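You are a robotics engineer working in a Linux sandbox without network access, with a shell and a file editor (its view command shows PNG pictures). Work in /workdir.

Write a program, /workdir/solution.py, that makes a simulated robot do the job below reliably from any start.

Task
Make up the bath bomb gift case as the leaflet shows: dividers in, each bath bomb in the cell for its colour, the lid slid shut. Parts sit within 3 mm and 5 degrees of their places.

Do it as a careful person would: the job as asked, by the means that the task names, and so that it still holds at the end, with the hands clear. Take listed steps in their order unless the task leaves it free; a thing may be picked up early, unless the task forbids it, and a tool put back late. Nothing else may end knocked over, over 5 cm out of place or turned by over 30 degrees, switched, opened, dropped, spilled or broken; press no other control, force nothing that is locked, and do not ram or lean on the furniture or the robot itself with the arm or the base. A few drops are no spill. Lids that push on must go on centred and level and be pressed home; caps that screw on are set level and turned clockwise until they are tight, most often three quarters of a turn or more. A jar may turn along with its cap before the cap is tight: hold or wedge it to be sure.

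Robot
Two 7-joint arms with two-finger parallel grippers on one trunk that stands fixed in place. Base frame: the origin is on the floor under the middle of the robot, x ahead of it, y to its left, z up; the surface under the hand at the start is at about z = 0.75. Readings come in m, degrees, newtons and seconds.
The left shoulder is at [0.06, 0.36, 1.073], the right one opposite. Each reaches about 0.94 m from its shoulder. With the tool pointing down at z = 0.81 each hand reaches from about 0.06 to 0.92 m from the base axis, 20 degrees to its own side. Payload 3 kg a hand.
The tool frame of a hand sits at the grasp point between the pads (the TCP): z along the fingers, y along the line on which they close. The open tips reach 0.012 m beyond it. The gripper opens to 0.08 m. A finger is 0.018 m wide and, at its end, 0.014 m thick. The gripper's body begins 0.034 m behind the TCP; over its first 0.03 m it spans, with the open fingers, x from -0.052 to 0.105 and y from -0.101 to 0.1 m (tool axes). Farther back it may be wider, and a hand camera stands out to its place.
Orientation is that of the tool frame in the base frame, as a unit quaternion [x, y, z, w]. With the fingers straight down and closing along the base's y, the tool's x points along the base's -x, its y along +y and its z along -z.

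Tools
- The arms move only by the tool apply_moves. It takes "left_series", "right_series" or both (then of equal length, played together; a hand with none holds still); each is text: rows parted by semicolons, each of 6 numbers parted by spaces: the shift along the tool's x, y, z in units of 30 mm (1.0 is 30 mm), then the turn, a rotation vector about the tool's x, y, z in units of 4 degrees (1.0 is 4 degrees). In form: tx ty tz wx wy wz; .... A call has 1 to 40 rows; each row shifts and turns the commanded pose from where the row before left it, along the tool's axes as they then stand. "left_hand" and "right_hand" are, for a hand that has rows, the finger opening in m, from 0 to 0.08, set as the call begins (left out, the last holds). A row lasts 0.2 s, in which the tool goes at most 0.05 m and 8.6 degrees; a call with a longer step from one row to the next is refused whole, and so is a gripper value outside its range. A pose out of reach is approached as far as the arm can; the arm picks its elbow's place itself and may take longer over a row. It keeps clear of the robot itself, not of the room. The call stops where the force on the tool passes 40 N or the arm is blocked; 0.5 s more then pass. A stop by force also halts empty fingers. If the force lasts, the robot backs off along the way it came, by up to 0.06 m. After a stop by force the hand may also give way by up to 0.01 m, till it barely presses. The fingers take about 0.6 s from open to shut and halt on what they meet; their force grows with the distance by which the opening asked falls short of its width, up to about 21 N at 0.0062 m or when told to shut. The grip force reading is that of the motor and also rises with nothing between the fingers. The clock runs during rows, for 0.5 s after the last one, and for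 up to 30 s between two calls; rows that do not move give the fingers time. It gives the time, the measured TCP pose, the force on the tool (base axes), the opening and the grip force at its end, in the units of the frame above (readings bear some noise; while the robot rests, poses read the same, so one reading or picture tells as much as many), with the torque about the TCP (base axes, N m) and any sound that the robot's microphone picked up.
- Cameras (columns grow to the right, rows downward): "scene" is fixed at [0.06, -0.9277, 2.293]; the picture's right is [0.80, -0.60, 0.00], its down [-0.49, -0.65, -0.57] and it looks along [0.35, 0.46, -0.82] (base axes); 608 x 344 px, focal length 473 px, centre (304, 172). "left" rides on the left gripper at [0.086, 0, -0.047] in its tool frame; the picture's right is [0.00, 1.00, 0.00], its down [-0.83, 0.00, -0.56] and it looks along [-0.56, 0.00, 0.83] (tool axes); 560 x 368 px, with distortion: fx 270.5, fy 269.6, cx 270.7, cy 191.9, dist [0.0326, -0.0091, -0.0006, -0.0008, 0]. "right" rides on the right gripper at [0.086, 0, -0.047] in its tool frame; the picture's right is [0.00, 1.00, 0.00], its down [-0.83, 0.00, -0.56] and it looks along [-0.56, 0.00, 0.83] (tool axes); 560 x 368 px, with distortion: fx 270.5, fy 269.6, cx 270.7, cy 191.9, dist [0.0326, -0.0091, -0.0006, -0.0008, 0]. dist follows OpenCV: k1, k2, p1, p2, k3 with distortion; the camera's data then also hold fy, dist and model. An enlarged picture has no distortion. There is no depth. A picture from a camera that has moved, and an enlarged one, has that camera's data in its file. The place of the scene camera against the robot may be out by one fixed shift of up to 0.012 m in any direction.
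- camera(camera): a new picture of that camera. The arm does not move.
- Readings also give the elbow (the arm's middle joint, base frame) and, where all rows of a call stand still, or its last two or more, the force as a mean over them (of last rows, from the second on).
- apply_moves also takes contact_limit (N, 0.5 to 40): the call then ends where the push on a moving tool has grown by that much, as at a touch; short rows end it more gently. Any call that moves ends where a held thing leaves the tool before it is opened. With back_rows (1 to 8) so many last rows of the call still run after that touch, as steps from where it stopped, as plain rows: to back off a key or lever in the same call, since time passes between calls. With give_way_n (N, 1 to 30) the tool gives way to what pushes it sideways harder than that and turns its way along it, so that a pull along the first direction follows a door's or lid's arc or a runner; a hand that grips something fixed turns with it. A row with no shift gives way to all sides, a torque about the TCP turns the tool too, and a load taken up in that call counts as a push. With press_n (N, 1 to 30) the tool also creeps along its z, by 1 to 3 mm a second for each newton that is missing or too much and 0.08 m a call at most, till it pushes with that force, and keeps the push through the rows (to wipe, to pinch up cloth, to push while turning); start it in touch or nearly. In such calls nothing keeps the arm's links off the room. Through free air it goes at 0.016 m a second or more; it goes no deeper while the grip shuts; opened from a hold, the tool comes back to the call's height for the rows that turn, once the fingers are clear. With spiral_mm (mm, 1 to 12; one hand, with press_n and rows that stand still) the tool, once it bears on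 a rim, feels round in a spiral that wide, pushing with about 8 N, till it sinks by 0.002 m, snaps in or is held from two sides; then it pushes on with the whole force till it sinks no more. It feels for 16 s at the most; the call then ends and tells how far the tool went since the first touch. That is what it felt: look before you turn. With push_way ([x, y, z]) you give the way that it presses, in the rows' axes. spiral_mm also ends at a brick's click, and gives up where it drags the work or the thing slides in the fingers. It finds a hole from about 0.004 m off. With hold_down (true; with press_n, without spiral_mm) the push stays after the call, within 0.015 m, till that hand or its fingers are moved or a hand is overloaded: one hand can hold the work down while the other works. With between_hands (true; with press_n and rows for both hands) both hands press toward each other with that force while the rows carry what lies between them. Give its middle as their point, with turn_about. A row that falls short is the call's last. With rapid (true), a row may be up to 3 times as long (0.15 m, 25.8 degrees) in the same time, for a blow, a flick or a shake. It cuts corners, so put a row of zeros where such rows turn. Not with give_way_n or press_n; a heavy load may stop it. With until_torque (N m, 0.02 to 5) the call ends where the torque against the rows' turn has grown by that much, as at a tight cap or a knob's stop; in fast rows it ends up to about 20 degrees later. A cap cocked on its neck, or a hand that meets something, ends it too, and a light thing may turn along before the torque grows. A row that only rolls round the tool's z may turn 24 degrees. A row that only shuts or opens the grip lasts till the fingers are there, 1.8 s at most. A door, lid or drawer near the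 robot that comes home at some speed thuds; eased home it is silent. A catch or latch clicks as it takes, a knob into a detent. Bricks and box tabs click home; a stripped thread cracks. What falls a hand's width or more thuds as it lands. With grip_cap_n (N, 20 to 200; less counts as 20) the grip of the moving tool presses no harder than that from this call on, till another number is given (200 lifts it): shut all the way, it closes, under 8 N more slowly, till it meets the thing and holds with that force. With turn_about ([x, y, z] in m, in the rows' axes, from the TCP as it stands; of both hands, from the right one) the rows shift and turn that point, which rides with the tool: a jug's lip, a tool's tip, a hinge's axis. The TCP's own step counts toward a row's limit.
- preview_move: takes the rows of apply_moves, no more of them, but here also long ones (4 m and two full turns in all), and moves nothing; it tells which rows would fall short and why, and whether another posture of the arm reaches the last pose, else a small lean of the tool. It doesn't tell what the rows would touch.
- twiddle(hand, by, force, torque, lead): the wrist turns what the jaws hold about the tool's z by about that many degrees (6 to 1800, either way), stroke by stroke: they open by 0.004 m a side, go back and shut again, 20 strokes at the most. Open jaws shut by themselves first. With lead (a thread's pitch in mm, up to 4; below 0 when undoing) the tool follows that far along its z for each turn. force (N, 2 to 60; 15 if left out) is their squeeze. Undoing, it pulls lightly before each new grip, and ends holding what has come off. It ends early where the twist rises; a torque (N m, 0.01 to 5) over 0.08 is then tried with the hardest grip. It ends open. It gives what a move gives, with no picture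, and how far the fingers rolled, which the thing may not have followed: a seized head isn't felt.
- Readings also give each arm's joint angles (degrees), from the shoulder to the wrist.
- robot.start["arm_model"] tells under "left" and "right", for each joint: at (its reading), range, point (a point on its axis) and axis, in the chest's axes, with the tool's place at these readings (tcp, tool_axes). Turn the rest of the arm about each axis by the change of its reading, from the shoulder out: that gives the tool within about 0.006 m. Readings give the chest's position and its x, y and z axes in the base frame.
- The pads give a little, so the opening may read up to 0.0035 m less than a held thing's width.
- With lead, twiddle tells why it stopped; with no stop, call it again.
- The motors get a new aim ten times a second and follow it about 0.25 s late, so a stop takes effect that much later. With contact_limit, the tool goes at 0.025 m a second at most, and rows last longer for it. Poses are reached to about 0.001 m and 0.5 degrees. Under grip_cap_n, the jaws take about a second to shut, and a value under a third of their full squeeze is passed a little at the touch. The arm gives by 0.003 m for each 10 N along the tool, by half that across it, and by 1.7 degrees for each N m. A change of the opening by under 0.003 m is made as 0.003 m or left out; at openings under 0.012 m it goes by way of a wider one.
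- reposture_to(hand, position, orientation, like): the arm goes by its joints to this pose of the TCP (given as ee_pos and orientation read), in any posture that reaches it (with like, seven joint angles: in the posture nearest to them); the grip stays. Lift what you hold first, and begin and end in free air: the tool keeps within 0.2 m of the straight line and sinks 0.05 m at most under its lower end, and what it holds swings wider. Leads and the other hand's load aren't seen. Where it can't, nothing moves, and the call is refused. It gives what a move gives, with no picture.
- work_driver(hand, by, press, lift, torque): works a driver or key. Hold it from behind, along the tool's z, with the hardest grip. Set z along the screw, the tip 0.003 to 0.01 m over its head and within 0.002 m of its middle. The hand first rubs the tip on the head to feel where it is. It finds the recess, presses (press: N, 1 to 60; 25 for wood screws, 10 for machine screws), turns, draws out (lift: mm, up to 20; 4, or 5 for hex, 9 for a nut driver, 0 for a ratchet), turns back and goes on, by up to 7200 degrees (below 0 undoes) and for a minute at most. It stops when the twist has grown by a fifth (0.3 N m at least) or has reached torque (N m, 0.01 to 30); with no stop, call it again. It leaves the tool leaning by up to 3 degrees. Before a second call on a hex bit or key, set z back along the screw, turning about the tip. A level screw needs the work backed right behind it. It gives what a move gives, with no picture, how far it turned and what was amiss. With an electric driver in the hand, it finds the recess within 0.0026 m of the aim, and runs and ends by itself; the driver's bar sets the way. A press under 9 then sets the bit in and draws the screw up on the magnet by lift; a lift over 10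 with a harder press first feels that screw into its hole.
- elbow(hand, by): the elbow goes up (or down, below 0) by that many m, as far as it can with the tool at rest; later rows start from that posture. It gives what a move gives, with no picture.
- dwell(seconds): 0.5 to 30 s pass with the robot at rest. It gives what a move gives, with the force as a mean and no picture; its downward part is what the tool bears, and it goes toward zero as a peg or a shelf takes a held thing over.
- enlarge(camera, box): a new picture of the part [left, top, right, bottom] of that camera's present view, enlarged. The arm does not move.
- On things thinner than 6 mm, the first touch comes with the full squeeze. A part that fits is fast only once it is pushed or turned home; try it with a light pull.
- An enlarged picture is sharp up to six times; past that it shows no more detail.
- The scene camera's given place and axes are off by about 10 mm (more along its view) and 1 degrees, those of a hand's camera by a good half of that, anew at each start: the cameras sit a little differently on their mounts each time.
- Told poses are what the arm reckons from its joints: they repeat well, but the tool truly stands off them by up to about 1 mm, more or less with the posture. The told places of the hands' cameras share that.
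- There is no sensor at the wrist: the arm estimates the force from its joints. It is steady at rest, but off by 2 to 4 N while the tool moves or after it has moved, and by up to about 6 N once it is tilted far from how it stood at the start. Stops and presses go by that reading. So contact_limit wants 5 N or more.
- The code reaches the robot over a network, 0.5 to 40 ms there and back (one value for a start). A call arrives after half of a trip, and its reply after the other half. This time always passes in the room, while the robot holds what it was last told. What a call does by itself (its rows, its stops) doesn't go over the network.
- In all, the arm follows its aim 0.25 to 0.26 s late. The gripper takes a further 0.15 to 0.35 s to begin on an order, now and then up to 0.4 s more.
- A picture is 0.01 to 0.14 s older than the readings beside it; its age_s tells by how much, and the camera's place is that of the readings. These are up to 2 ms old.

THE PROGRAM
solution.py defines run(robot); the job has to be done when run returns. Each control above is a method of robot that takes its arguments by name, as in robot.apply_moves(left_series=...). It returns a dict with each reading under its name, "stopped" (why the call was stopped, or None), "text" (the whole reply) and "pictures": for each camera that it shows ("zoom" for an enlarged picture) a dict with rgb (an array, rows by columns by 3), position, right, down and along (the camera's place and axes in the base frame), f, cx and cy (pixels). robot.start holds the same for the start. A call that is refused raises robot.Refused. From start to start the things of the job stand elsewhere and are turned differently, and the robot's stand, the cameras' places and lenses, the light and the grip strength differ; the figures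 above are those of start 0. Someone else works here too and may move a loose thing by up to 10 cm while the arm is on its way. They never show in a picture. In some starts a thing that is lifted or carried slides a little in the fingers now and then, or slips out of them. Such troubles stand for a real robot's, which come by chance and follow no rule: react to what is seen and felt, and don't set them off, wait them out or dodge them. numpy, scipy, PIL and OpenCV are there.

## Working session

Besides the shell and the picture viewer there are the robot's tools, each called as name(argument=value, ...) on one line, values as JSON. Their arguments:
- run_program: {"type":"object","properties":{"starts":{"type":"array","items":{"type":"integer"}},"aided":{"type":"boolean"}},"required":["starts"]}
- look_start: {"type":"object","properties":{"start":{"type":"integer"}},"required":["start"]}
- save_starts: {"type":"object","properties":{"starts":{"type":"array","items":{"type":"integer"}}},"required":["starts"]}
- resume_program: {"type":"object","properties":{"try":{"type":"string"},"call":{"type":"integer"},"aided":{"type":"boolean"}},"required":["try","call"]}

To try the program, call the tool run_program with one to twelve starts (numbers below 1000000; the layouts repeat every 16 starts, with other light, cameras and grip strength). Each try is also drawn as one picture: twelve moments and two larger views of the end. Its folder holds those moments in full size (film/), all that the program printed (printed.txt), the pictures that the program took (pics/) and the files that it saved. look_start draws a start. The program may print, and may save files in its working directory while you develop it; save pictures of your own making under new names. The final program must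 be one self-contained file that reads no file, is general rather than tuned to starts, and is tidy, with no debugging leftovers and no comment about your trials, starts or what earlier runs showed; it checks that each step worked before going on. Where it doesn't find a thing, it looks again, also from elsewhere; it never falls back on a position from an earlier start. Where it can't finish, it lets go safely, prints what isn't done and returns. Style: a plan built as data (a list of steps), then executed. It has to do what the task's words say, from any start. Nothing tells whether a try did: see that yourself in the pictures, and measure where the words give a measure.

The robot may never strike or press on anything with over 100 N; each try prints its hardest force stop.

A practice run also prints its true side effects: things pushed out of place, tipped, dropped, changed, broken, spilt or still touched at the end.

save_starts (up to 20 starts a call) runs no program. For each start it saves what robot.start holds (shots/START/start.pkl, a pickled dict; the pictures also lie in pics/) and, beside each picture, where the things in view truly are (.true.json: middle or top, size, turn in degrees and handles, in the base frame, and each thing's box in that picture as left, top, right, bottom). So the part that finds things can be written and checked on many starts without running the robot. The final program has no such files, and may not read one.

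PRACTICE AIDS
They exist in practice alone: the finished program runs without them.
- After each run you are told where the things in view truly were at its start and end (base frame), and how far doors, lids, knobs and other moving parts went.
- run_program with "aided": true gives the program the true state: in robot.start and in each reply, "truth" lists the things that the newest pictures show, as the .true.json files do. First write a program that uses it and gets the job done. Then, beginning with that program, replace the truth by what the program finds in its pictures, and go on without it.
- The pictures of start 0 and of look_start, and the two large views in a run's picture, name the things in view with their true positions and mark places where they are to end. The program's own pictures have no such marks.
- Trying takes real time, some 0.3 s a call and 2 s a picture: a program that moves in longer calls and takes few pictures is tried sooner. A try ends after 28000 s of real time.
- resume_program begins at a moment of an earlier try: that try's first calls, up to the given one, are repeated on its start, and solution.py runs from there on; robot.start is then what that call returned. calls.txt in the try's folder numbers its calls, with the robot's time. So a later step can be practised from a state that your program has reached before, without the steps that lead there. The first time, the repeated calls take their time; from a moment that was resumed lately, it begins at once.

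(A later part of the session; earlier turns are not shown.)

```bash
cd /workdir; cat src/p3_job.py
```

```text
# ---------------------------------------------------------------- the job

EYE_PLAY = (12, 12, 12, 1, 1, 1)
IN_HAND = (3, 3, 1, 2, 1, 1)
ANY_HEIGHT = np.arange(-21, 22, 3.5)  # by which a camera that is not yet calibrated may see the table off
FOUND, FOUND_AFAR = 0.55, 0.6  # the least share of its edges by which a thing counts as seen
CASE_PLAY = 110  # how far the case may be drawn toward the table's edge just so that the bombs go in upright
TRAY_PLAY = 41  # how far from its place the tray may be left
LID_OUT = 195.5  # the lid's front edge then lies on the ledge, just short of the lips
DEEPEST = TABLE + RIM - 31  # any lower, the body of the gripper would meet the rim


def box_corners(pose, x, y, heights):
    return carry(pose, [(s * x, t * y, z) for s in BOTH for t in BOTH for z in heights])


def on_table(pose):
    return nudge(*pose[:2, 3], TABLE, rz=heading(pose))


def tipped(shape, near, far):
    """How a divider has moved when its two ends have risen by this much."""
    middle = nudge(z=-DIVIDER_HEIGHT / 2)
    return middle @ nudge(z=(near + far) / 2, rx=np.degrees((near - far) / 2 / shape.half)) @ inv(middle)


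def rises_of(shape, pose):
    return carry(pose, [(0, s * shape.half, 0) for s in BOTH])[:, 2]


class Job:
    def __init__(self, robot):
        readings = dict(robot.start)
        self.left, self.right = Arm(robot, "left", readings), Arm(robot, "right", readings)
        self.refused = robot.Refused
        self.case = self.case_home = self.tray = self.tray_home = None
        self.tray_known = self.lid_on = False
        self.dividers = []
        self.bombs = []
        self.missed_holds = []

    @property
    def case_shape(self):
        return CASES[len(self.dividers)]

    def use(self, side):
        """This arm, with the other one out of its way."""
        arm, other = (self.left, self.right) if side == "left" else (self.right, self.left)
        other.park()
        return arm

    def let_go(self):
        for arm in (self.left, self.right):
            arm.put_back()

    def stand_clear(self):
        for arm in (self.left, self.right):
            arm.park()

    def look_again(self):
        """Forget where the loose things were, find the case anew, and see that no divider has been pulled up."""
        self.tray_known, self.bombs = False, []
        self.find_case()
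        if self.left.calibrated and not self.lid_on and not self.workable(self.case):
            self.bring_case()
        if len(self.dividers) < len(DIVIDERS):
            for divider in self.dividers:
                self.seat_divider(*divider)

    # ---- the case

    def find_case(self):
        arm = self.use("left")
        for x, y in ((500, 100), (500, -50), (600, 200), (400, 100)):
            arm.travel(down(x, y, TABLE + 370), opening=80)
            guess = nudge(x + 200, y - 100, TABLE)
            view = arm.view(box_corners(guess, 200, 280, (0, RIM)))
            pose, support = locate(view, self.case_shape, guess, 220, 25, FREE, ANY_HEIGHT[::2], count=8)
            log("find_case", pose, support, [view], self.case_shape)  #DEV
            if support > FOUND_AFAR:
                self.case = on_table(pose)
                self.case_home = self.case if self.case_home is None else self.case_home
                return
        raise Stuck("the case was not found")

    def calibrate(self, side, looks):
        """Work out how the hand's camera sits on its mount, from views of the case from several sides."""
        arm = self.use(side)
        arm.eye, self.case = np.eye(4), on_table(self.case)
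        corners = box_corners(np.eye(4), 90, 100, (LEDGE,))
        views, seen = [], []
        for yaw, pitch, aside in looks:
            arm.look(carry(self.case, (0, 0, 45)) + carry(nudge(rz=yaw), (0, aside, 0)), 270, yaw, pitch, opening=80)
            view = arm.view(box_corners(self.case, 115, 125, (20, RIM)))
            pose, support = locate(view, self.case_shape, self.case, 40, 3, FREE, ANY_HEIGHT)
            log("cal", pose, support, [view], self.case_shape)  #DEV
            if support < FOUND:
                raise Stuck("the case is not where it was")
            views.append(view)
            seen.append(carry(inv(view.camera) @ pose, corners))

        def misses(x):
            placed = carry(self.case @ nudge(x[0], x[1], rz=x[2]), corners)
            return np.ravel([carry(view.told @ nudge(*x[3:]), points) - placed for view, points in zip(views, seen)])

        x = np.zeros(9)
        for tolerance in (100, 3, 1):
            x = solve(misses, x, (50, 50, 10) + EYE_PLAY, tolerance)
        miss = abs(misses(x)).max()
        if miss > 4:
            raise Stuck("the views of the case disagree")
        self.case = self.case @ nudge(x[0], x[1], rz=x[2])
        arm.eye, arm.calibrated = nudge(*x[3:]), True
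        log("calibrated %s eye %s miss %.1f" % (side, gap(np.eye(4), arm.eye).round(2), miss), self.case)  #DEV
        arm.balance = balance(views, self.case)

    def see_case(self, arm, blockers=()):
        """Bring the case's pose up to date from where the hand is."""
        view = arm.view(box_corners(self.case, 100, 110, (20, RIM)))
        own = view.blockers + list(blockers)
        view.blockers = own + [(nudge(*centre), BOMB_BOX) for _, centre in self.bombs]
        pose, support = refine(view, self.case_shape, self.case)
        moved = locate(view, self.case_shape, self.case, 12, 3)
        if moved[1] > support + 0.06:
            pose, support = moved
        log("see_case", pose, support, [view], self.case_shape)  #DEV
        if support < FOUND:
            raise Stuck("the case is not where it was")
        self.case = pose
        view.blockers = own + [(pose, self.case_shape.boxes)]
        return view

    def workable(self, case, most=8):
        """Whether both hands reach into the case there, the right one leaning this much at most to set a bomb."""
        left = [raised(case @ seat @ shape.hold, z) for shape, _, seat in DIVIDERS.values() for z in (9, 115)]
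        right = [self.right.leaning(case @ down(CELL_X, y, z), lean, carry(case, (CELL_X, y, z)))
                 for y, z, lean in ((CELL_Y, 65, most), (CELL_Y, 110, 8), (0, 50, 4))]
        return all(map(self.left.reaches, left)) and all(map(self.right.reaches, right))

    def bring_case(self):
        """Draw the case toward the robot by its end wall until both hands reach into it."""
        if self.workable(self.case) and abs(heading(self.case)) < 8:
            return
        arm = self.use("left")
        holds = [down(x, 99, LEDGE - 1) @ nudge(ry=-lean) for x, lean in ((-28, 0), (-55, 0), (-55, 10))]
        hold = next((hold for hold in holds if arm.reaches(self.case @ hold)), holds[-1])
        arm.travel(raised(self.case @ hold, 110), opening=30)
        self.see_case(arm)
        goal = nudge(*self.case[:3, 3])
        while not self.workable(nudge(x=4) @ goal, 2 if self.case_home[0, 3] - goal[0, 3] < CASE_PLAY else 8):
            goal = nudge(x=-2) @ goal
        arm.move(raised(self.case @ hold, 25))
        arm.touch_down(self.case @ hold)
        arm.take("the wall of the case", 5, 13)
        arm.move(goal @ hold, pace=8)
        arm.release()
        self.case = goal
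        arm.travel(raised(self.case @ hold, 110))
        self.see_case(arm)
        if not self.workable(self.case):
            raise Stuck("the case is still out of reach")

    # ---- the tray with the dividers and the lid

    def find_tray(self):
        arm = self.use("left")
        middle = nudge(-35, 270) @ self.case_home if self.tray is None else self.tray
        for x, y in ((0, 0), (90, 0), (-90, 0), (0, 100), (0, -100)):
            pose = nudge(middle[0, 3] + x, middle[1, 3] + y, TABLE)
            for reach, turn in ((130, 20), (15, 3)):
                arm.look(pose[:3, 3], 400, 0, 22, opening=80)
                view = arm.view(box_corners(pose, 170 + reach, 135 + reach, (18,)))
                pose, support = locate(view, TRAY, pose, reach, turn, FLAT, count=1)
                log("tray", pose, support, [view], TRAY)  #DEV
            if support > FOUND_AFAR:
                self.tray, self.tray_known = pose, True
                return
        raise Stuck("the tray with the dividers and the lid was not found")

    @property
    def tray_drawn(self):
        """How much nearer to the robot the tray stands than it did at first."""
        return self.tray_home[0, 3] - self.tray[0, 3]

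    def pull_tray(self, shape, pose):
        """Draw the tray by this divider until the hand reaches the last one and stays clear of the leaflet.

        True if that was needed.
        """
        arm = self.left
        by = max(0, 35 - self.tray_drawn)
        while not arm.reaches(nudge(x=-by) @ self.tray @ down(148, 12, 36)):
            by += 2
        if by > 6:
            self.take_divider(shape, pose)
            arm.move(nudge(x=-by) @ arm.pose, pace=8)
            arm.release()
            self.tray = nudge(x=-by) @ self.tray
        return by > 6

    def push_tray_back(self):
        arm = self.use("left")
        if not self.tray_known:
            self.find_tray()
        if self.tray_drawn < TRAY_PLAY:
            return
        hold, push = self.tray @ down(-159, 0, 23, -90), nudge(x=self.tray_drawn - 10)
        arm.travel(raised(hold, 30), opening=36)
        arm.touch_down(hold)
        arm.take("the rim of the tray", 1, 16)
        arm.move(push @ hold, pace=8)
        arm.release()
        self.tray = push @ self.tray
        self.find_tray()
        if self.tray_drawn > TRAY_PLAY:
            raise Stuck("the tray did not go back")

    # ---- dividers

    def divider_in_tray(self, shape, holder):
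        """The pose of the divider in this holder, or None if the holder is empty."""
        arm = self.left
        guess = self.tray @ nudge(holder, 0, 36)
        arm.travel(raised(guess @ nudge(-50, 15) @ shape.hold, 84), opening=11)
        view = arm.view(box_corners(guess, 15, shape.half + 12, (0, -DIVIDER_HEIGHT)))
        pose, support = fit_standing(view, shape.on_grey, guess)
        log("divider %s" % gap(guess, pose).round(1), pose, support, [view], shape)  #DEV
        if support < FOUND:
            return None
        self.tray = on_table(pose @ nudge(-holder, gap(pose, guess)[1]))
        self.tray_home = self.tray if self.tray_home is None else self.tray_home
        return pose

    def divider_in_case(self, shape, seat):
        """By how much each end of the divider stands proud of its seat."""
        arm = self.left
        arm.look(carry(self.case @ seat, (0, 0, 0)), 220, -45, 30, opening=0)
        view = self.see_case(arm)
        view.blockers += [(self.case @ place, other.boxes) for other, place in self.dividers if place is not seat]
        seat = self.case @ seat
        poses = [seat @ tipped(shape, near, far) for near in np.arange(0, 42, 1.5) for far in np.arange(0, 42, 1.5)]
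        pose, support = sweep(view, shape, poses, (0.5, 3, 2, 1, 0.3, 0.3))
        rises = rises_of(shape, inv(seat) @ pose)
        log("in case %s" % rises.round(1), pose, support, [view], shape)  #DEV
        if support < FOUND:
            raise Stuck("the divider is seen neither in its holder nor in its slots")
        return rises

    def take_divider(self, shape, pose):
        """Grip the divider where it stands. Gives its pose in the hand."""
        arm = self.left
        by_rim = gap(self.tray, pose)[0] > 130
        hold = pose @ nudge(x=-1.0 * by_rim) @ shape.hold
        arm.travel(raised(hold, 30), opening=11)
        arm.align(raised(hold, 30), (1, 0.4, 1, 0.6, 0.3, 0.5))
        if by_rim:  # the far finger only passes the rim of the tray when it lies close to the divider
            arm.advance(gap(arm.pose, hold)[2] - 11, contact_limit=15)
            arm.send([np.zeros(6)] * 5, 5)
        arm.advance(gap(arm.pose, hold)[2], pace=4, contact_limit=12)
        arm.take("the divider", 2, 6)
        offset = gap(arm.view().tool @ inv(shape.hold), pose)
        return inv(shape.hold) @ nudge(*offset * (0, 1, 1, 1, 0, 0))  # the pads centre it and set it straight

    def divider_in_hand(self, shape, held):
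        """The divider's pose in the hand, put right sideways by the hand's own camera."""
        arm = self.left
        view = arm.view(carry(arm.pose @ held, [(s * 12, y, 0) for s in BOTH for y in (shape.half + 8, 25)]))
        pose = refine(view, shape, view.tool @ held, (1, 0.05, 0.05, 0.02, 0.1, 0.5), (1.5, 1, 0.5))[0]
        log("held %s" % gap(inv(shape.hold), inv(view.tool) @ pose).round(2), pose, None, [view], shape)  #DEV
        return inv(view.tool) @ pose

    def check_divider(self, shape, held):
        """See from the side that the divider has not slid in the fingers, for it would then wedge in the case."""
        self.left.check_load()
        guess = self.left.pose @ held
        view = self.right.view(box_corners(guess, 10, shape.half + 5, (5, -65)))
        view.blockers += [(self.left.pose, HAND_BOXES), (self.case, self.case_shape.boxes)]
        play = (1.5, 1.5, 2, 1, 0.3, 0.3)
        poses = [guess @ tipped(shape, near, far) for near in range(-24, 13, 2) for far in range(-50, 23, 2)]
        pose, support = sweep(view, shape, poses, play)
        log("watch %s %.2f" % (rises_of(shape, inv(guess) @ pose).round(1), refine(view, shape, guess, play)[1]), pose, support, [view], shape)  #DEV
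        if rises_of(shape, inv(guess) @ pose).min() < -7 and support > refine(view, shape, guess, play)[1] + 0.1:
            raise Stuck("the divider slid in the fingers")

    def insert_divider(self, shape, held, seat):
        """Lower the divider into its slots, swaying as it enters them, and let it sink the last of the way."""
        arm = self.left
        over_rim, over_liner = RIM - FLOOR + 6, LINER - FLOOR + 5
        for height in (CARRY - 25, over_rim):
            arm.travel(raised(self.case @ seat @ inv(held), height), pace=25)
            self.check_divider(shape, held)
            self.see_case(arm, [(arm.pose @ held, shape.boxes * (2, 1.02, 1))])
        goal = self.case @ seat @ inv(held)
        arm.align(raised(goal, over_rim), (0.3, 0.6, 1, 0.3, 0.25, 0.3))
        self.check_divider(shape, held)
        if not arm.advance(gap(arm.pose, raised(goal, over_liner))[2], pace=3, contact_limit=12):
            raise Stuck("the divider met the wall of the case")
        arm.align(raised(goal, over_liner), (LOOSE, 0.17, LOOSE, LOOSE, LOOSE, 0.08))
        self.check_divider(shape, held)
        zigzag = [arm.pose @ nudge(0, 1.5 * (-1) ** depth, depth) for depth in range(3, 10)]
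        if not arm.move(*zigzag, arm.pose @ nudge(z=10), pace=1.7, contact_limit=12):
            raise Stuck("the divider missed its slots")
        if not arm.advance(arm.pose[2, 3] - DEEPEST, pace=2, contact_limit=12) and self.comes_free(shape, held):
            raise Stuck("the divider jammed in its slots")
        arm.release()

    def comes_free(self, shape, held):
< truncated lines 310-339 >
...der_in_tray(shape, holder)
        if pose is not None:
            self.right.look(carry(self.case, (0, 0, RIM)), 400, 45 if shape is LONG else 85, 50, opening=80)
            held = self.take_divider(shape, pose)
            arm.lift(CARRY)
            self.insert_divider(shape, self.divider_in_hand(shape, held), seat)
        self.seat_divider(shape, seat)
        self.dividers.append((shape, seat))

    # ---- bombs

    def over_case(self, centre):
        return (abs(carry(inv(self.case), centre)[:2]) < (94, 103)).all()

    def cell_of(self, centre):
        x, y, z = carry(inv(self.case), centre)
        if self.over_case(centre) and z < LINER + 5:
            return round(x / CELL_X), round(y / CELL_Y)
        return None

    def see_cells(self):
        """Bring the list of bombs up to date for those in the case, looking twice unless all are seen."""
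        arm = self.use("right")
        self.bombs = [bomb for bomb in self.bombs if not self.over_case(bomb[1])]
        for distance, yaw in ((240, 0), (270, 30)):
            arm.look(carry(self.case, (0, 0, LINER)), distance, yaw, 10, opening=80)
            view = self.see_case(arm)
            self.bombs += [(colour, centre) for colour, centre in bombs_in(view)
                           if self.over_case(centre) and all(norm(centre - other) > 30 for _, other in self.bombs)]
            log("cells %s" % [(c[0], self.cell_of(p)) for c, p in self.bombs], None, None, [view], [p for _, p in self.bombs])  #DEV
            if self.full:
                break
        return view

    def spare_bombs(self, colour):
        """Bombs of this colour that are not in a cell of theirs: those seen before, then those of new looks."""
        for look in (None, ("right", 20, -310), ("right", -120, -100), ("right", 60, -520), ("left", 0, 250),
                     ("right", 130, -150), ("right", -150, -600), ("left", -120, 450)):
            if look:
                arm = self.use(look[0])
                arm.look((self.case[0, 3] + look[1], self.case[1, 3] + look[2], TABLE), 420, 0, 25, opening=80)
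                view = arm.view()
                seen = [bomb for bomb in bombs_in(view) if not self.over_case(bomb[1]) and bomb[1][0] < 1000]
                log("bombs %s" % [(c[0], p.round().tolist()) for c, p in seen], None, None, [view], [p for _, p in seen])  #DEV
                self.bombs = seen + [bomb for bomb in self.bombs if self.over_case(bomb[1])]
            spare = [centre for kind, centre in self.bombs
                     if kind == colour and self.cell_of(centre) not in CELLS[colour]]
            yield from sorted(spare, key=lambda centre: norm(centre - self.case[:3, 3]))

    def bomb_hold(self, arm, centre):
        """The pose for a grip that is low and little turned, with the hand clear of the rest."""
        others = np.array([other for _, other in self.bombs if norm(other - centre) > 30] + [np.zeros(3)])
        hand = [(x, s * y, z) for s in BOTH for x in (-10, 0, 10) for y, z in ((29, 12), (43, 12), (43, -6), (53, -20))]
        hand += [(x, y, -34) for x in range(-30, 106, 15) for y in range(-100, 101, 20) if x < 35 or abs(y) < 35]
        choices = []
        for yaw in range(-90, 91, 5):
            for above in (2, 10, 18):
                hold = arm.leaning(down(*centre[:2], max(centre[2] + above, TABLE + 32), yaw), 25, centre)
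                points = carry(hold, hand)
                room = min(norm(points[:, None] - others, axis=2).min() - BOMB_RADIUS,
                           (abs(carry(inv(self.case), points)) - (94, 103, RIM)).max(1).min())
                missed = sum(norm(gap(hold, other)) < 25 for other in self.missed_holds)
                choices.append((min(room, 4) - 0.02 * abs(yaw) - 0.3 * above - 5 * missed, hold))
        return max(choices, key=lambda choice: choice[0])[1]

    def take_bomb(self, colour, centres):
        """Grip the first of these bombs that a close look bears out. Gives the arm and the bomb's middle in hand."""
        for centre in centres:
            far = self.right.leaning(down(*centre), 20, centre)
            arm = self.use("right" if self.right.reaches(far) else "left")
            arm.travel(self.bomb_hold(arm, centre) @ nudge(z=-80), opening=58)
            view = arm.view(box_corners(nudge(*centre), 45, 45, (0,)))
            near = [seen for kind, seen in bombs_in(view, centre[2]) if kind == colour and norm(seen - centre) < 25]
            self.bombs = [bomb for bomb in self.bombs if norm(bomb[1] - centre) > 20]
            if not near:
                log("bomb missing", None, None, [view], [centre])  #DEV
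                continue
            centre = fit_bomb(view, near, radii=(2, 1.5, 1))[0]
            log("bomb", nudge(*centre), None, [view], [centre])  #DEV
            hold = self.bomb_hold(arm, centre)
            self.missed_holds.append(hold)
            arm.move(hold @ nudge(z=-38))
            if not arm.advance(gap(arm.pose, hold)[2], contact_limit=15):
                raise Stuck("the hand met something on its way to the bomb")
            arm.take("the bomb", 30, 48)
            self.missed_holds.pop()
            return arm, carry(inv(arm.pose), centre) * (1, 0, 1)
        raise Stuck("no %s bomb was found" % colour)

    def set_bomb(self, arm, held, colour, cell):
        """Let the bomb go over the middle of the cell, as low as the walls allow."""
        x, y = cell[0] * CELL_X, cell[1] * CELL_Y
        lowest = {0: LINER + 4.5, 1: LEDGE + 2, -1: RIM + 2}[cell[1]]

        def over_cell(tips):
            pose = self.case @ down(x, y, tips + 12) @ nudge(-held[0], -held[1])
            pose = arm.leaning(pose, 12, carry(pose, held))
            return raised(pose, TABLE + tips - box_corners(pose, 9, 40, (12,))[:, 2].min())

        arm.travel(over_cell(100), pace=25)
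        self.see_case(arm, [(arm.pose @ nudge(*held), BOMB_BOX * 1.1)])
        view = arm.view(box_corners(arm.pose @ nudge(*held), 30, 30, (0,)))
        guesses = carry(view.tool, [held + (x, 0, z) for x in (-4, 0, 4) for z in (-3, 1, 5, 9)])
        centre, support = fit_bomb(view, guesses, (3, 3, 3))
        log("in hand %s %s" % (held.round(1), carry(inv(view.tool), centre).round(1)), nudge(*centre), support, [view], [centre])  #DEV
        if support > FOUND:
            held = carry(inv(view.tool), centre)
        if arm.opening > 25:
            above = over_cell(lowest) @ nudge(z=-14)
            arm.move(above, pace=15)
            arm.align(above, (0.6, 0.6, 1.5, 2, 2, 2))
            arm.advance(gap(arm.pose, over_cell(lowest))[2], contact_limit=12)
            note("release", carry(inv(self.case) @ arm.pose, held).round(1) - (x, y, 0))  #DEV
        arm.release(8, 100 - lowest)
        if cell[0] < 0:
            arm.move(nudge(x=40) @ arm.pose)
        view = self.see_case(arm)
        self.bombs += [bomb for bomb in bombs_in(view) if self.cell_of(bomb[1]) == cell]
        if not self.filled(colour, cell):
            log("not in cell", None, None, [view], [])  #DEV
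            raise Stuck("the bomb is not in its cell")

    def filled(self, colour, cell):
        return any(kind == colour and self.cell_of(centre) == cell for kind, centre in self.bombs)

    @property
    def full(self):
        return all(self.filled(colour, cell) for colour, cell in FILLING)

    def place_bomb(self, colour, cell):
        if not self.bombs:
            self.see_cells()
        if not self.filled(colour, cell):
            self.set_bomb(*self.take_bomb(colour, self.spare_bombs(colour)), colour, cell)

    def roll_bomb(self, centre, middle):
        """Roll a bomb to the middle of its cell under the shut fingers; it goes half as far as they do."""
        arm = self.right
        touch = arm.leaning(down(*centre) @ nudge(z=-BOMB_RADIUS - 10), 12, centre)
        arm.travel(touch @ nudge(z=-20), opening=0)
        arm.align(touch @ nudge(z=-20), (1.5, 1.5, 0.7, 2, 2, 2))
        arm.advance(gap(arm.pose, touch)[2], pace=4)
        arm.move(nudge(*2 * (middle - centre)) @ arm.pose, pace=2)
        arm.advance(-20)

    def centre_bombs(self):
        """See that every cell has its bomb, and roll those that lie off the middle."""
        for tolerance in (1.8, 1.8, 2.1, 2.5):
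            view = self.see_cells()
            if not self.full:
                for colour, cell in FILLING:
                    self.place_bomb(colour, cell)
                continue
            middles = [carry(self.case, (x * CELL_X, y * CELL_Y, FLOOR + BOMB_RADIUS)) for _, (x, y) in FILLING]
            around = np.array([(x, y, 0) for x in (-2.5, 0, 2.5) for y in (-4, 0, 4)])
            centres = [fit_bomb(view, middle + around, (10, 10, 0.1), in_cell=True)[0] for middle in middles]
            note("offsets", (np.array(centres) - middles)[:, :2].round(1).tolist())  #DEV
            off = [(centre, middle) for centre, middle in zip(centres, middles) if norm(centre - middle) > tolerance]
            if not off:
                return
            for centre, middle in off:
                self.roll_bomb(centre, middle)
        raise Stuck("the bombs do not all lie in the middle of their cells")

    # ---- the lid

    def lid_at(self, out, rise=0.0):
        """The lid's pose when it is slid out this far."""
        return self.case @ nudge(0, out + 1.5, LEDGE + rise)

    def find_lid(self):
        arm = self.use("left")
        guess = self.tray @ LID_ON_TRAY
        for distance, reach, turn, play, rises in ((260, 20, 4, LEVEL, (0,)), (380, 130, 30, FREE, (-22, -8, 0, 14))):
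            arm.look(guess[:3, 3], distance, 0, 25, opening=80)
            view = arm.view(box_corners(guess, 90 + reach, 100 + reach, (0, 20)))
            pose, support = locate(view, LID, guess, reach, turn, play, rises)
            log("lid", pose, support, [view], LID)  #DEV
            if support > FOUND:
                return pose
        raise Stuck("the lid was not found")

    def lid_on_case(self):
        """The pose of the lid over the cells: in its grooves, or riding on one rail or on both."""
        arm = self.use("left")
        arm.look(carry(self.case, (0, 0, LEDGE)), 260, 0, 25, opening=80)
        view = self.see_case(arm)
        view.blockers = view.blockers[:1]
        poses = [self.lid_at(out, rise) @ nudge(x, ry=roll) for rise, roll in ((5, 3.2), (0, 0), (5, -3.2), (10, 0))
                 for out in range(-3, 25) for x in range(-3, 4)]
        pose, support = sweep(view, LID, poses, (2, 2, 1, 0.5, 0.5, 1))
        log("lid shut %s" % gap(self.lid_at(0), pose).round(2), pose, support, [view], LID)  #DEV
        if support < FOUND:
            raise Stuck("the lid is not seen on the case")
        return pose

    def take_lid(self, pose):
        """Grip the lid by its handle. Gives its pose in the hand."""
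        arm = self.left
        hold = pose @ down(0, HANDLE_Y, 17.5)
        arm.travel(hold @ nudge(z=-25), opening=28)
        arm.touch_down(hold)
        arm.take("the handle of the lid", 8, 15)
        return inv(arm.pose) @ pose

    def lid_in_hand(self, held):
        """The lid's pose in the left hand, as the right camera sees it before the case's open end."""
        self.left.check_load()
        hand = [(self.left.pose, HAND_BOXES)]
        self.see_case(self.right, hand)
        guess = self.left.pose @ held
        view = self.right.view(box_corners(guess, 95, 105, (-10, 10)))
        view.blockers += hand
        about = nudge(0, HANDLE_Y, 12)
        poses = [guess @ about @ nudge(x, 0, z, rx=sag) @ inv(about)
                 for x in range(-3, 4) for z in range(-2, 3) for sag in np.arange(-4, 4.1, 0.5)]
        pose, support = max(refine(view, LID, guess, IN_HAND), sweep(view, LID, poses, IN_HAND), key=lambda fit: fit[1])
        log("lid held %s" % gap(guess, pose).round(2), pose, support, [view], LID)  #DEV
        if support < FOUND:
            raise Stuck("the lid is not seen in the hand")
        return inv(self.left.pose) @ pose

    def start_lid(self, held):
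        """Lay the lid's front edge on the ledge, swaying so that it drops between the rails, and start it
        under their lips."""
        def nose_down(out, x=0.0, rise=0.0):
            return self.lid_at(out, rise - 0.5) @ nudge(x, rx=0.6) @ inv(held)

        for sway in (3.5, 5):
            zigzag = ((0, 9), (sway, 7), (-sway, 5), (sway, 3), (-sway, 1), (0, 0))
            self.left.move(*[nose_down(LID_OUT, x, rise) for x, rise in zigzag], pace=3)
            self.left.move(nose_down(LID_OUT - 21), pace=4, contact_limit=15)
            lid = self.left.pose @ self.lid_in_hand(held)
            _, y, z = carry(inv(self.case) @ lid, [(s * 89, -100.5, 0) for s in BOTH]).max(0)
            note("front edge", round(y, 1), round(z, 1))  #DEV
            if y < 81 and z < LEDGE + 3.5:
                return
            self.left.move(nose_down(LID_OUT), pace=4)
        raise Stuck("the lid does not go into its grooves")

    def push_lid(self, held):
        """Slide the lid home. From half way on one finger pushes it, so that the hand cannot lift the case."""
        arm = self.left
        home = carry(held, (0, HANDLE_Y, 0))[1] - 5  # along the grooves the pads tell best where the handle is
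        if arm.move(*[self.lid_at(out, 0.2) @ inv(held) for out in (140, 100)], contact_limit=15):
            arm.send([np.zeros(6)] * 3, arm.gripped + 4)
            arm.move(self.lid_at(home, 0.2) @ inv(held), contact_limit=15)
        if gap(self.lid_at(0), arm.pose @ held)[1] > 10:
            arm.send([np.zeros(6)] * 5, 0)
            raise Stuck("the lid jams in its grooves")

    def slide_lid(self, held):
        arm = self.left
        arm.lift(100)
        arm.move(self.lid_at(LID_OUT, 30) @ inv(held), pace=15)
        self.right.look(carry(self.case, (0, 110, LEDGE)), 280, 45, 30, opening=80)
        held = self.lid_in_hand(held)
        arm.move(self.lid_at(LID_OUT, 14) @ inv(held), pace=8)
        held = self.lid_in_hand(held)
        try:
            self.start_lid(held)
            self.right.park()
            self.push_lid(held)
        except Stuck:
            arm.move(self.lid_at(LID_OUT + 5, 0.2) @ inv(held), pace=8)
            self.right.park()
            raise
        arm.release(12)

    def is_shut(self, lid):
        _, y, z = abs(carry(inv(self.lid_at(0)) @ lid, [(s * 89, 0, 0) for s in BOTH])).max(0)
        return y < 2.2 and z < 4

    def shut_lid(self):
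        arm = self.left
        if self.lid_on:
            lid = self.lid_on_case()
            if self.is_shut(lid):
                return
            held = self.take_lid(lid)
            arm.move(self.case @ nudge(y=LID_OUT) @ inv(self.case) @ arm.pose, pace=8)
            arm.taken_at, self.lid_on = self.tray @ LID_ON_TRAY @ inv(held), False
        else:
            held = self.take_lid(self.find_lid())
        self.slide_lid(held)
        self.lid_on = True
        if not self.is_shut(self.lid_on_case()):
            raise Stuck("the lid is not shut")
```

```bash
cd /workdir; cat src/p2_arm.py src/p4_plan.py
```

```text
# ---------------------------------------------------------------- moving

TRAVEL = TABLE + 110
CARRY = 140
LOOSE = 99


class Stuck(Exception):
    """A step that could not be done."""


class Arm:
    def __init__(self, robot, side, readings):
        self.robot, self.side, self.readings = robot, side, readings
        self.eye, self.balance = np.eye(4), np.ones(3)
        self.calibrated, self.gripped, self.taken_at = False, None, None
        start = robot.start
        joint = np.array(start["arm_model"][side]["point"][1]) @ np.array(start["chest axes"])
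        self.shoulder = 1000 * (joint + start["chest position"])
        self.lens = start["pictures"][side]
        self.mount = inv(self.pose) @ camera_pose(self.lens)
        self.rest_pose = down(450, np.sign(self.shoulder[1]) * 430, TABLE + 330)

    @property
    def pose(self):
        pose = nudge(*1000 * np.array(self.readings[self.side + "_ee_pos"]))
        pose[:3, :3] = Rotation.from_quat(self.readings[self.side + "_orientation"]).as_matrix()
        return pose

    @property
    def opening(self):
        return 1000 * self.readings[self.side + "_opening"]

    def reaches(self, pose):
        """Whether the wrist stays near enough to the shoulder."""
        flange = carry(pose, (0, 0, -207)) - self.shoulder
        along = flange @ pose[:3, 2]
        return np.hypot(norm(flange - along * pose[:3, 2]) - 88, along) < 708

    def leaning(self, pose, limit, about):
        """The pose, leant outward about a point as little as reach needs, and by limit at the most."""
        x, y = (about - self.shoulder)[:2] / norm((about - self.shoulder)[:2])
        for angle in range(limit + 1):
            leant = nudge(*about, angle * y, -angle * x) @ nudge(*-about) @ pose
            if self.reaches(leant):
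                break
        return leant

    def send(self, steps, opening=None, **options):
        """Play steps (shift and turn in tool axes). True if they ran to their end."""
        if opening is not None:
            options[self.side + "_hand"] = opening / 1000
        rows = [" ".join("%.5f" % value for value in np.divide(step, (30, 30, 30, 4, 4, 4))) for step in steps]
        for first in range(0, len(rows), 40):
            reply = self.robot.apply_moves(**{self.side + "_series": ";".join(rows[first:first + 40])}, **options)
            self.readings.update(reply)
            log_move(self, steps, opening, options, reply)  #DEV
            if reply["stopped"]:
                return False
        return True

    def steps(self, poses, pace=35.0):
        """Steps of at most pace mm that lead from the present pose straight through these."""
        steps, at = [], self.pose
        for goal in poses:
            whole = gap(at, goal)
            count = int(max(norm(whole[:3]) / pace, norm(whole[3:]) / min(7.0, pace / 4))) + 1
            for k in range(count):
                back = nudge(0, 0, 0, *(-k / count * whole[3:]))
                steps.append(np.r_[carry(back, whole[:3] / count), whole[3:] / count])
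            at = goal
        return steps

    def move(self, *poses, opening=None, pace=35.0, **options):
        return self.send(self.steps(poses, pace) + [np.zeros(6)], opening, **options)

    def travel(self, goal, opening=None, pace=35.0):
        """Go to the goal over the top of everything on the table."""
        here = self.pose
        poses = [raised(pose, TRAVEL - pose[2, 3]) for pose in (here, goal) if pose[2, 3] < TRAVEL - 5]
        if not self.move(*poses, goal, opening=opening, pace=pace) or norm(gap(self.pose, goal)[:3]) > 15:
            raise Stuck("the %s arm did not get where it was sent" % self.side)

    def align(self, goal, tolerance):
        """Bring the tool to a pose close by, to within a tolerance along and about each of its axes.

        The motors round off very short steps, so the tool swings out and comes back, each time by
        another length, until it lands well.
        """
        for length in (3.0, 4.1, 2.6, 3.6, 4.6, 2.8, 3.3, 4.3, 2.4, 3.8, 3.1, 4.8):
            miss = gap(self.view().tool, goal)
            note("      align", miss.round(2))  #DEV
            axes = abs(miss) > tolerance
            if not axes.any():
                return
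            swing = axes * length * (1, 1, 1, 0.45, 0.45, 0.45)
            step = axes * miss * np.where(abs(miss) > (0.8, 0.8, 0.8, 0.4, 0.4, 0.4), 0.9, 0.5)
            self.send([gap(np.eye(4), nudge(*step) @ inv(nudge(*swing))), np.zeros(6), swing] + [np.zeros(6)] * 2)

    def advance(self, depth, pace=5.0, **options):
        """Go along the fingers only."""
        count = int(abs(depth) / pace) + 1
        return self.send([(0, 0, depth / count, 0, 0, 0)] * count + [np.zeros(6)], **options)

    def touch_down(self, goal):
        if not self.move(goal, contact_limit=15):
            raise Stuck("the %s hand met something on its way down" % self.side)

    def take(self, what, least, most):
        """Shut the fingers on something that is between least and most wide."""
        self.send([np.zeros(6)] * 5, 0)
        self.gripped, self.taken_at = self.opening, self.pose
        if not least < self.opening < most:
            self.release()
            raise Stuck(what + " was missed")

    def lift(self, height):
        if not self.advance(self.pose[2, 3] - TABLE - height, pace=12):
            raise Stuck("the load did not come up")

    def check_load(self):
        """The pads sink in further once less of the load lies between them."""
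        if self.opening < self.gripped - 0.15:
            raise Stuck("the load slid in the fingers")

    def release(self, wider=7.5, back=40):
        self.send([np.zeros(6)] * 4, min(self.gripped + wider, 80))
        self.taken_at = None
        self.advance(-back, pace=15)

    def put_back(self):
        """Set down what the hand holds where it was taken, and let go."""
        if self.taken_at is None:
            return
        if self.opening > 1.5 and norm(gap(self.pose, self.taken_at)[:3]) > 5:
            above = self.taken_at @ nudge(z=-60)
            self.move(raised(self.pose, TABLE + CARRY - self.pose[2, 3]), pace=10)
            self.move(raised(above, TABLE + CARRY - above[2, 3]), above, pace=25)
            self.align(above, (1, 0.25, LOOSE, 0.3, 0.5, 0.12))
            self.advance(gap(self.pose, self.taken_at)[2], contact_limit=12)
        self.release()

    def view(self, points=None):
        """An enlarged picture that takes in these points, or else the camera's whole view."""
        size = np.array(self.lens["rgb"].shape[1::-1])
        low, high = np.zeros(2), size
        if points is not None:
            local = carry(inv(self.pose @ self.mount @ self.eye), points)
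            pixels = self.lens["f"] * local[:, :2] / np.maximum(local[:, 2:], 1) + (self.lens["cx"], self.lens["cy"])
            low = np.clip(pixels.min(0) - 8, 0, size - 40)
            high = np.clip(pixels.max(0) + 8, low + 40, size)
        reply = self.robot.enlarge(camera=self.side, box=[int(value) for value in (*low, *high)])
        return View(reply["pictures"]["zoom"], self)

    def look(self, target, distance, yaw, pitch, opening=None):
        """Aim the camera at the target from this far, pitch being its angle from straight down."""
        target = np.asarray(target, float)
        camera = nudge(*target, rz=yaw) @ nudge(ry=180 - pitch) @ nudge(z=-distance, rz=90)
        self.travel(self.leaning(camera @ inv(self.mount), 40, target), opening)

    def park(self):
        if norm(gap(self.pose, self.rest_pose)[:3]) > 10:
            self.travel(self.rest_pose)


# ---------------------------------------------------------------- the plan

TRIES = 5
PLAN = [
    ("find the case", Job.find_case, ()),
    ("calibrate the left camera", Job.calibrate, ("left", ((25, 48, 0), (0, 35, 90), (-30, 15, 0), (-75, 35, -70)))),
    ("bring the case within reach", Job.bring_case, ()),
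    ("calibrate the right camera", Job.calibrate, ("right", ((-15, 48, 0), (0, 35, -90), (30, 15, 0), (65, 35, 60)))),
    ("find the tray", Job.find_tray, ()),
    *[("fit the %s divider" % name, Job.fit_divider, divider) for name, divider in DIVIDERS.items()],
    *[("put a %s bomb in cell %s" % place, Job.place_bomb, place) for place in FILLING],
    ("check all the cells", Job.centre_bombs, ()),
    ("slide the lid shut", Job.shut_lid, ()),
    ("push the tray back", Job.push_tray_back, ()),
]
LEAVING = [
    ("let go", Job.let_go, ()),
    ("take the hands clear", Job.stand_clear, ()),
]


def carry_out(job, name, step, arguments):
    """Do one step; after a mishap let go, look again and have another try. True if it got done."""
    for attempt in range(TRIES):
        note("=====", name)  #DEV
        try:
            if attempt:
                job.let_go()
                job.look_again()
            step(job, *arguments)
            return True
        except (Stuck, job.refused, ValueError, cv2.error) as why:
            print("%s: %s" % (name, why))
            note("STUCK", why)  #DEV
    return False


def run(robot):
    job = Job(robot)
    _ARMS.extend((job.left, job.right))  #DEV
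    for number, step in enumerate(PLAN):
        if not carry_out(job, *step):
            print("Not done:", "; ".join(name for name, _, _ in PLAN[number:]))
            break
    for name, step, arguments in LEAVING:
        carry_out(job, name, step, arguments)
    finish(job)  #DEV
```

```bash
cd /workdir; cat src/p0_base.py
```

```text
"""Make up the bath bomb gift case: dividers in, bombs in their cells, lid slid shut.

Lengths are in mm and angles in degrees. A pose is a 4x4 matrix. A thing's own frame has
X away from the robot, Y to the left (toward the open end of the case) and Z up.
"""
import cv2
import numpy as np
from numpy.linalg import inv, norm
from scipy.spatial.transform import Rotation


# ---------------------------------------------------------------- poses

def nudge(x=0.0, y=0.0, z=0.0, rx=0.0, ry=0.0, rz=0.0):
    """The pose with this shift and this rotation vector."""
    pose = np.eye(4)
    pose[:3, :3] = Rotation.from_rotvec([rx, ry, rz], degrees=True).as_matrix()
    pose[:3, 3] = x, y, z
    return pose


def gap(a, b):
    """The shift and rotation vector that lead from pose a to pose b, in a's axes."""
    step = inv(a) @ b
    return np.r_[step[:3, 3], Rotation.from_matrix(step[:3, :3]).as_rotvec(degrees=True)]


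def carry(pose, points):
    return np.asarray(points, float) @ pose[:3, :3].T + pose[:3, 3]


def heading(pose):
    return np.degrees(np.arctan2(-pose[0, 1], pose[1, 1]))


def raised(pose, by):
    return nudge(z=by) @ pose


def down(x, y, z, yaw=0.0):
    """A tool pose with the fingers straight down; at yaw 0 they close along Y."""
    return nudge(x, y, z, rz=yaw) @ nudge(ry=180)


# ---------------------------------------------------------------- the kit

TABLE = 750.0
BOTH = (1, -1)
FLOOR, LINER, LEDGE, RIM = 5.0, 35.0, 53.0, 63.0
SLOT_X, SLOT_Y, SLOT_WIDTH = 28.25, 31.25, 5.2
CELL_X, CELL_Y = 56.5, 62.5
DIVIDER_HEIGHT = 32.0
BOMB_RADIUS = 22.5
HANDLE_Y = 94.5
WOOD = np.array([1.26, 1.0, 0.64])
COLOURS = {"pink": (349, 17, 0.18), "blue": (201, 13, 0.18), "yellow": (55, 14, 0.42)}  # hue, spread, saturation
CELLS = {"pink": ((1, 0), (-1, 1), (0, -1)),  # as the leaflet shows them, in steps along X and Y from the middle
         "blue": ((0, 0), (1, 1), (-1, -1)),
         "yellow": ((0, 1), (-1, 0), (1, -1))}
FILLING = [(colour, cell) for colour, cells in CELLS.items() for cell in cells]


class Shape:
    """A thing as solid boxes, which hide, and straight edges, which are fitted to pictures.

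    An edge is its two ends and the way to its lighter side, if that is known; the tint is the mix of
    colours in which that side is lighter. The outline, made of level edges, serves to search by.
    """

    def __init__(self, boxes, outline, details, tint):
        self.boxes = np.sort(np.array(boxes, float), axis=1)
        self.outline = np.array(outline, float)
        self.tint = np.array(tint, np.float32)
        samples = []
        for a, b, lit in np.array(outline + details, float):
            count = max(2, int(norm(b - a) / 3.5))
            samples += [(a + (b - a) * (k + 0.5) / count, (b - a) / count, lit) for k in range(count)]
        self.points, self.along, self.lit = np.array(samples).transpose(1, 0, 2)


def along_x(x0, x1, y, z, lit=0):
    return (x0, y, z), (x1, y, z), (0, lit, 0)


def along_y(x, y0, y1, z, lit=0):
    return (x, y0, z), (x, y1, z), (lit, 0, 0)


def upright(x, y, z0, z1, lit=(0, 0, 0)):
    return (x, y, z0), (x, y, z1), lit


def case_shape(dividers):
    """The case with none, some or all four of its dividers in."""
    boxes = [((-94, -103, 0), (94, -99, RIM))]
    outline = [along_x(-92, 92, -103, RIM, 1), along_x(-84, 84, -99, RIM, -1),
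               along_x(-85, 85, 103, LEDGE, -1), along_x(-84, 84, 95, LEDGE, 1)]
    details = [along_x(-84, 84, -95, LEDGE, -1)]
    for s in BOTH:
        boxes += [((s * 86, -103, 0), (s * 94, 103, LEDGE)), ((s * 90, -103, 0), (s * 94, 103, RIM)),
                  ((s * 86, -103, 58.3), (s * 94, 85, RIM)), ((-94, s * 95, 0), (94, s * 103, LEDGE)),
                  ((s * 83, -95, 0), (s * 86, 95, LINER - 2)), ((-86, s * 92, 0), (86, s * 95, LINER - 2))]
        outline += [along_y(s * 94, -101, 101, RIM, -s), along_y(s * 86, -97, 83, RIM, s)]
        details += [along_y(s * 90, 87, 101, RIM, s)]
        details += [upright(s * 94, t * 103, 3, LEDGE) for t in BOTH]
        if not dividers:
            for a, b in ((-80, -34), (-22, 22), (34, 80)):
                details += [along_x(a, b, s * 92, LINER - 0.3, s), along_y(s * 83, a * 1.1, b * 1.1, LINER - 0.3, s)]
            for t in BOTH:
                for u in BOTH:
                    details += [upright(s * 83, t * SLOT_Y + u * SLOT_WIDTH / 2, 8, LINER - 2, (0, u, 0)),
                                upright(t * SLOT_X + u * SLOT_WIDTH / 2, s * 92, 8, LINER - 2, (u, 0, 0))]
        if dividers == 4:
            top = FLOOR + DIVIDER_HEIGHT
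            boxes += [((s * SLOT_X - 2, -95, 0), (s * SLOT_X + 2, 95, top)),
                      ((-86, s * SLOT_Y - 2, 0), (86, s * SLOT_Y + 2, top))]
            for a, b in ((-80, -34), (-22, 22), (34, 80)):
                outline += [along_y(s * SLOT_X + t * 2, a * 1.1, b * 1.1, top, -t) for t in BOTH]
                outline += [along_x(a, b, s * SLOT_Y + t * 2, top, -t) for t in BOTH]
    return Shape(boxes, outline, details, PALE)


def divider_shape(half, notches_up):
    """A divider that stands along Y, with its origin in the middle of its top."""
    notch, low, high = (SLOT_Y, -15, -2) if notches_up else (SLOT_X, -30, -17)
    runs = ((2 - half, -36), (-26.5, 26.5), (36, half - 2)) if notches_up else ((2 - half, half - 2),)
    outline = [along_y(s * 2, a, b, 0, -s) for s in BOTH for a, b in runs]
    details = []
    for s in BOTH:
        details += [along_x(-1.6, 1.6, s * y, z)
                    for y, z in ((half - 1.2, 0), (half, -1.2), (half, 1.2 - DIVIDER_HEIGHT))]
        details += [along_y(s * 2, a, b, -DIVIDER_HEIGHT, -s) for a, b in ((-54, -34), (-22, 22), (34, 54))]
        for t in BOTH:
            details += [upright(s * 2, t * half, top - 7, top, (0, -t, 0)) for top in (-2, -9, -16, -23)]
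            details += [upright(s * 2, t * notch + u * SLOT_WIDTH / 2, low, high, (0, u, 0)) for u in BOTH]
    boxes = [((-2, -half, -DIVIDER_HEIGHT), (2, half, 0))]
    shape = Shape(boxes, outline, details, WARM)
    shape.on_grey = Shape(boxes, outline, details, REDDISH)
    shape.half = half
    shape.hold = down(0, half - 73, -14, -90)  # off the middle, so that the camera sees the near end
    return shape


def bomb_shape(eye, in_cell=False):
    """The contour of a bomb about its middle, as seen from the eye.

    In a cell it is seen from above, where its belt adds to it, and it is lighter than its ground.
    """
    radius = BOMB_RADIUS + 0.4 * in_cell
    near = radius ** 2 / norm(eye)
    facing = Rotation.align_vectors([eye], [(0, 0, 1)])[0]
    ring = facing.apply([carry(nudge(rz=angle), (np.sqrt(radius ** 2 - near ** 2), 0, near))
                         for angle in range(0, 360, 12)])
    edges = [(a, b, -(a + b) / 2 / radius * in_cell) for a, b in zip(ring, np.roll(ring, 1, axis=0))]
    return Shape([((-1, -1, -1), (1, 1, 1))], [], edges, (0.33, 0.33, 0.33))


def lid_shape():
    """The handle and the gold frame of the clear lid, about the middle of its underside."""
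    outline = [along_x(-82, 82, HANDLE_Y + s * 6, 20, -s) for s in BOTH]
    outline += [along_y(s * 84, HANDLE_Y - 5, HANDLE_Y + 5, 20, -s) for s in BOTH]
    outline += [along_y(s * 80 + t * 0.9, -93, 84, 4, -t) for s in BOTH for t in BOTH]
    outline += [along_x(-76, 76, -97.1 + t * 0.9, 4, -t) for t in BOTH]
    details = [upright(s * 84, HANDLE_Y + t * 6, 6, 18) for s in BOTH for t in BOTH]
    return Shape([((-84, HANDLE_Y - 6, 4), (84, HANDLE_Y + 6, 20))], outline, details, WARM)


def tray_shape():
    """The rim of the dark tray that holds the dividers and the lid."""
    outline = [along_y(s * 160.5, -112, 112, 18, s) for s in BOTH] + [along_x(-147, 147, s * 125, 18, s) for s in BOTH]
    return Shape([((-160, -125, 0), (160, 125, 4))], outline, [], REDDISH)


PALE, WARM, REDDISH = (0.1, 0.4, 0.5), (1, 0, -0.3), (1, 0, -0.8)
CASES = [case_shape(dividers) for dividers in range(5)]
LONG, SHORT = divider_shape(94.3, True), divider_shape(85.3, False)
DIVIDERS = {  # the shape, where along X its holder is on the tray, and its seat in the case
    "far long": (LONG, 56, nudge(SLOT_X, 0, FLOOR + DIVIDER_HEIGHT)),
    "near long": (LONG, 84, nudge(-SLOT_X, 0, FLOOR + DIVIDER_HEIGHT)),
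    "right short": (SHORT, 112, nudge(0, -SLOT_Y, FLOOR + DIVIDER_HEIGHT, rz=90)),
    "left short": (SHORT, 140, nudge(0, SLOT_Y, FLOOR + DIVIDER_HEIGHT, rz=90))}
LID, TRAY = lid_shape(), tray_shape()
LID_ON_TRAY = nudge(-60, 1.5, 22)
BOMB_BOX = np.array([((-21, -21, -21), (21, 21, 21))])
HAND_BOXES = np.array([((-32, -101, -200), (32, 101, -34)), ((-55, -17, -200), (105, 17, -34)),
                       ((-12, -25, -40), (12, 25, 12))])
```

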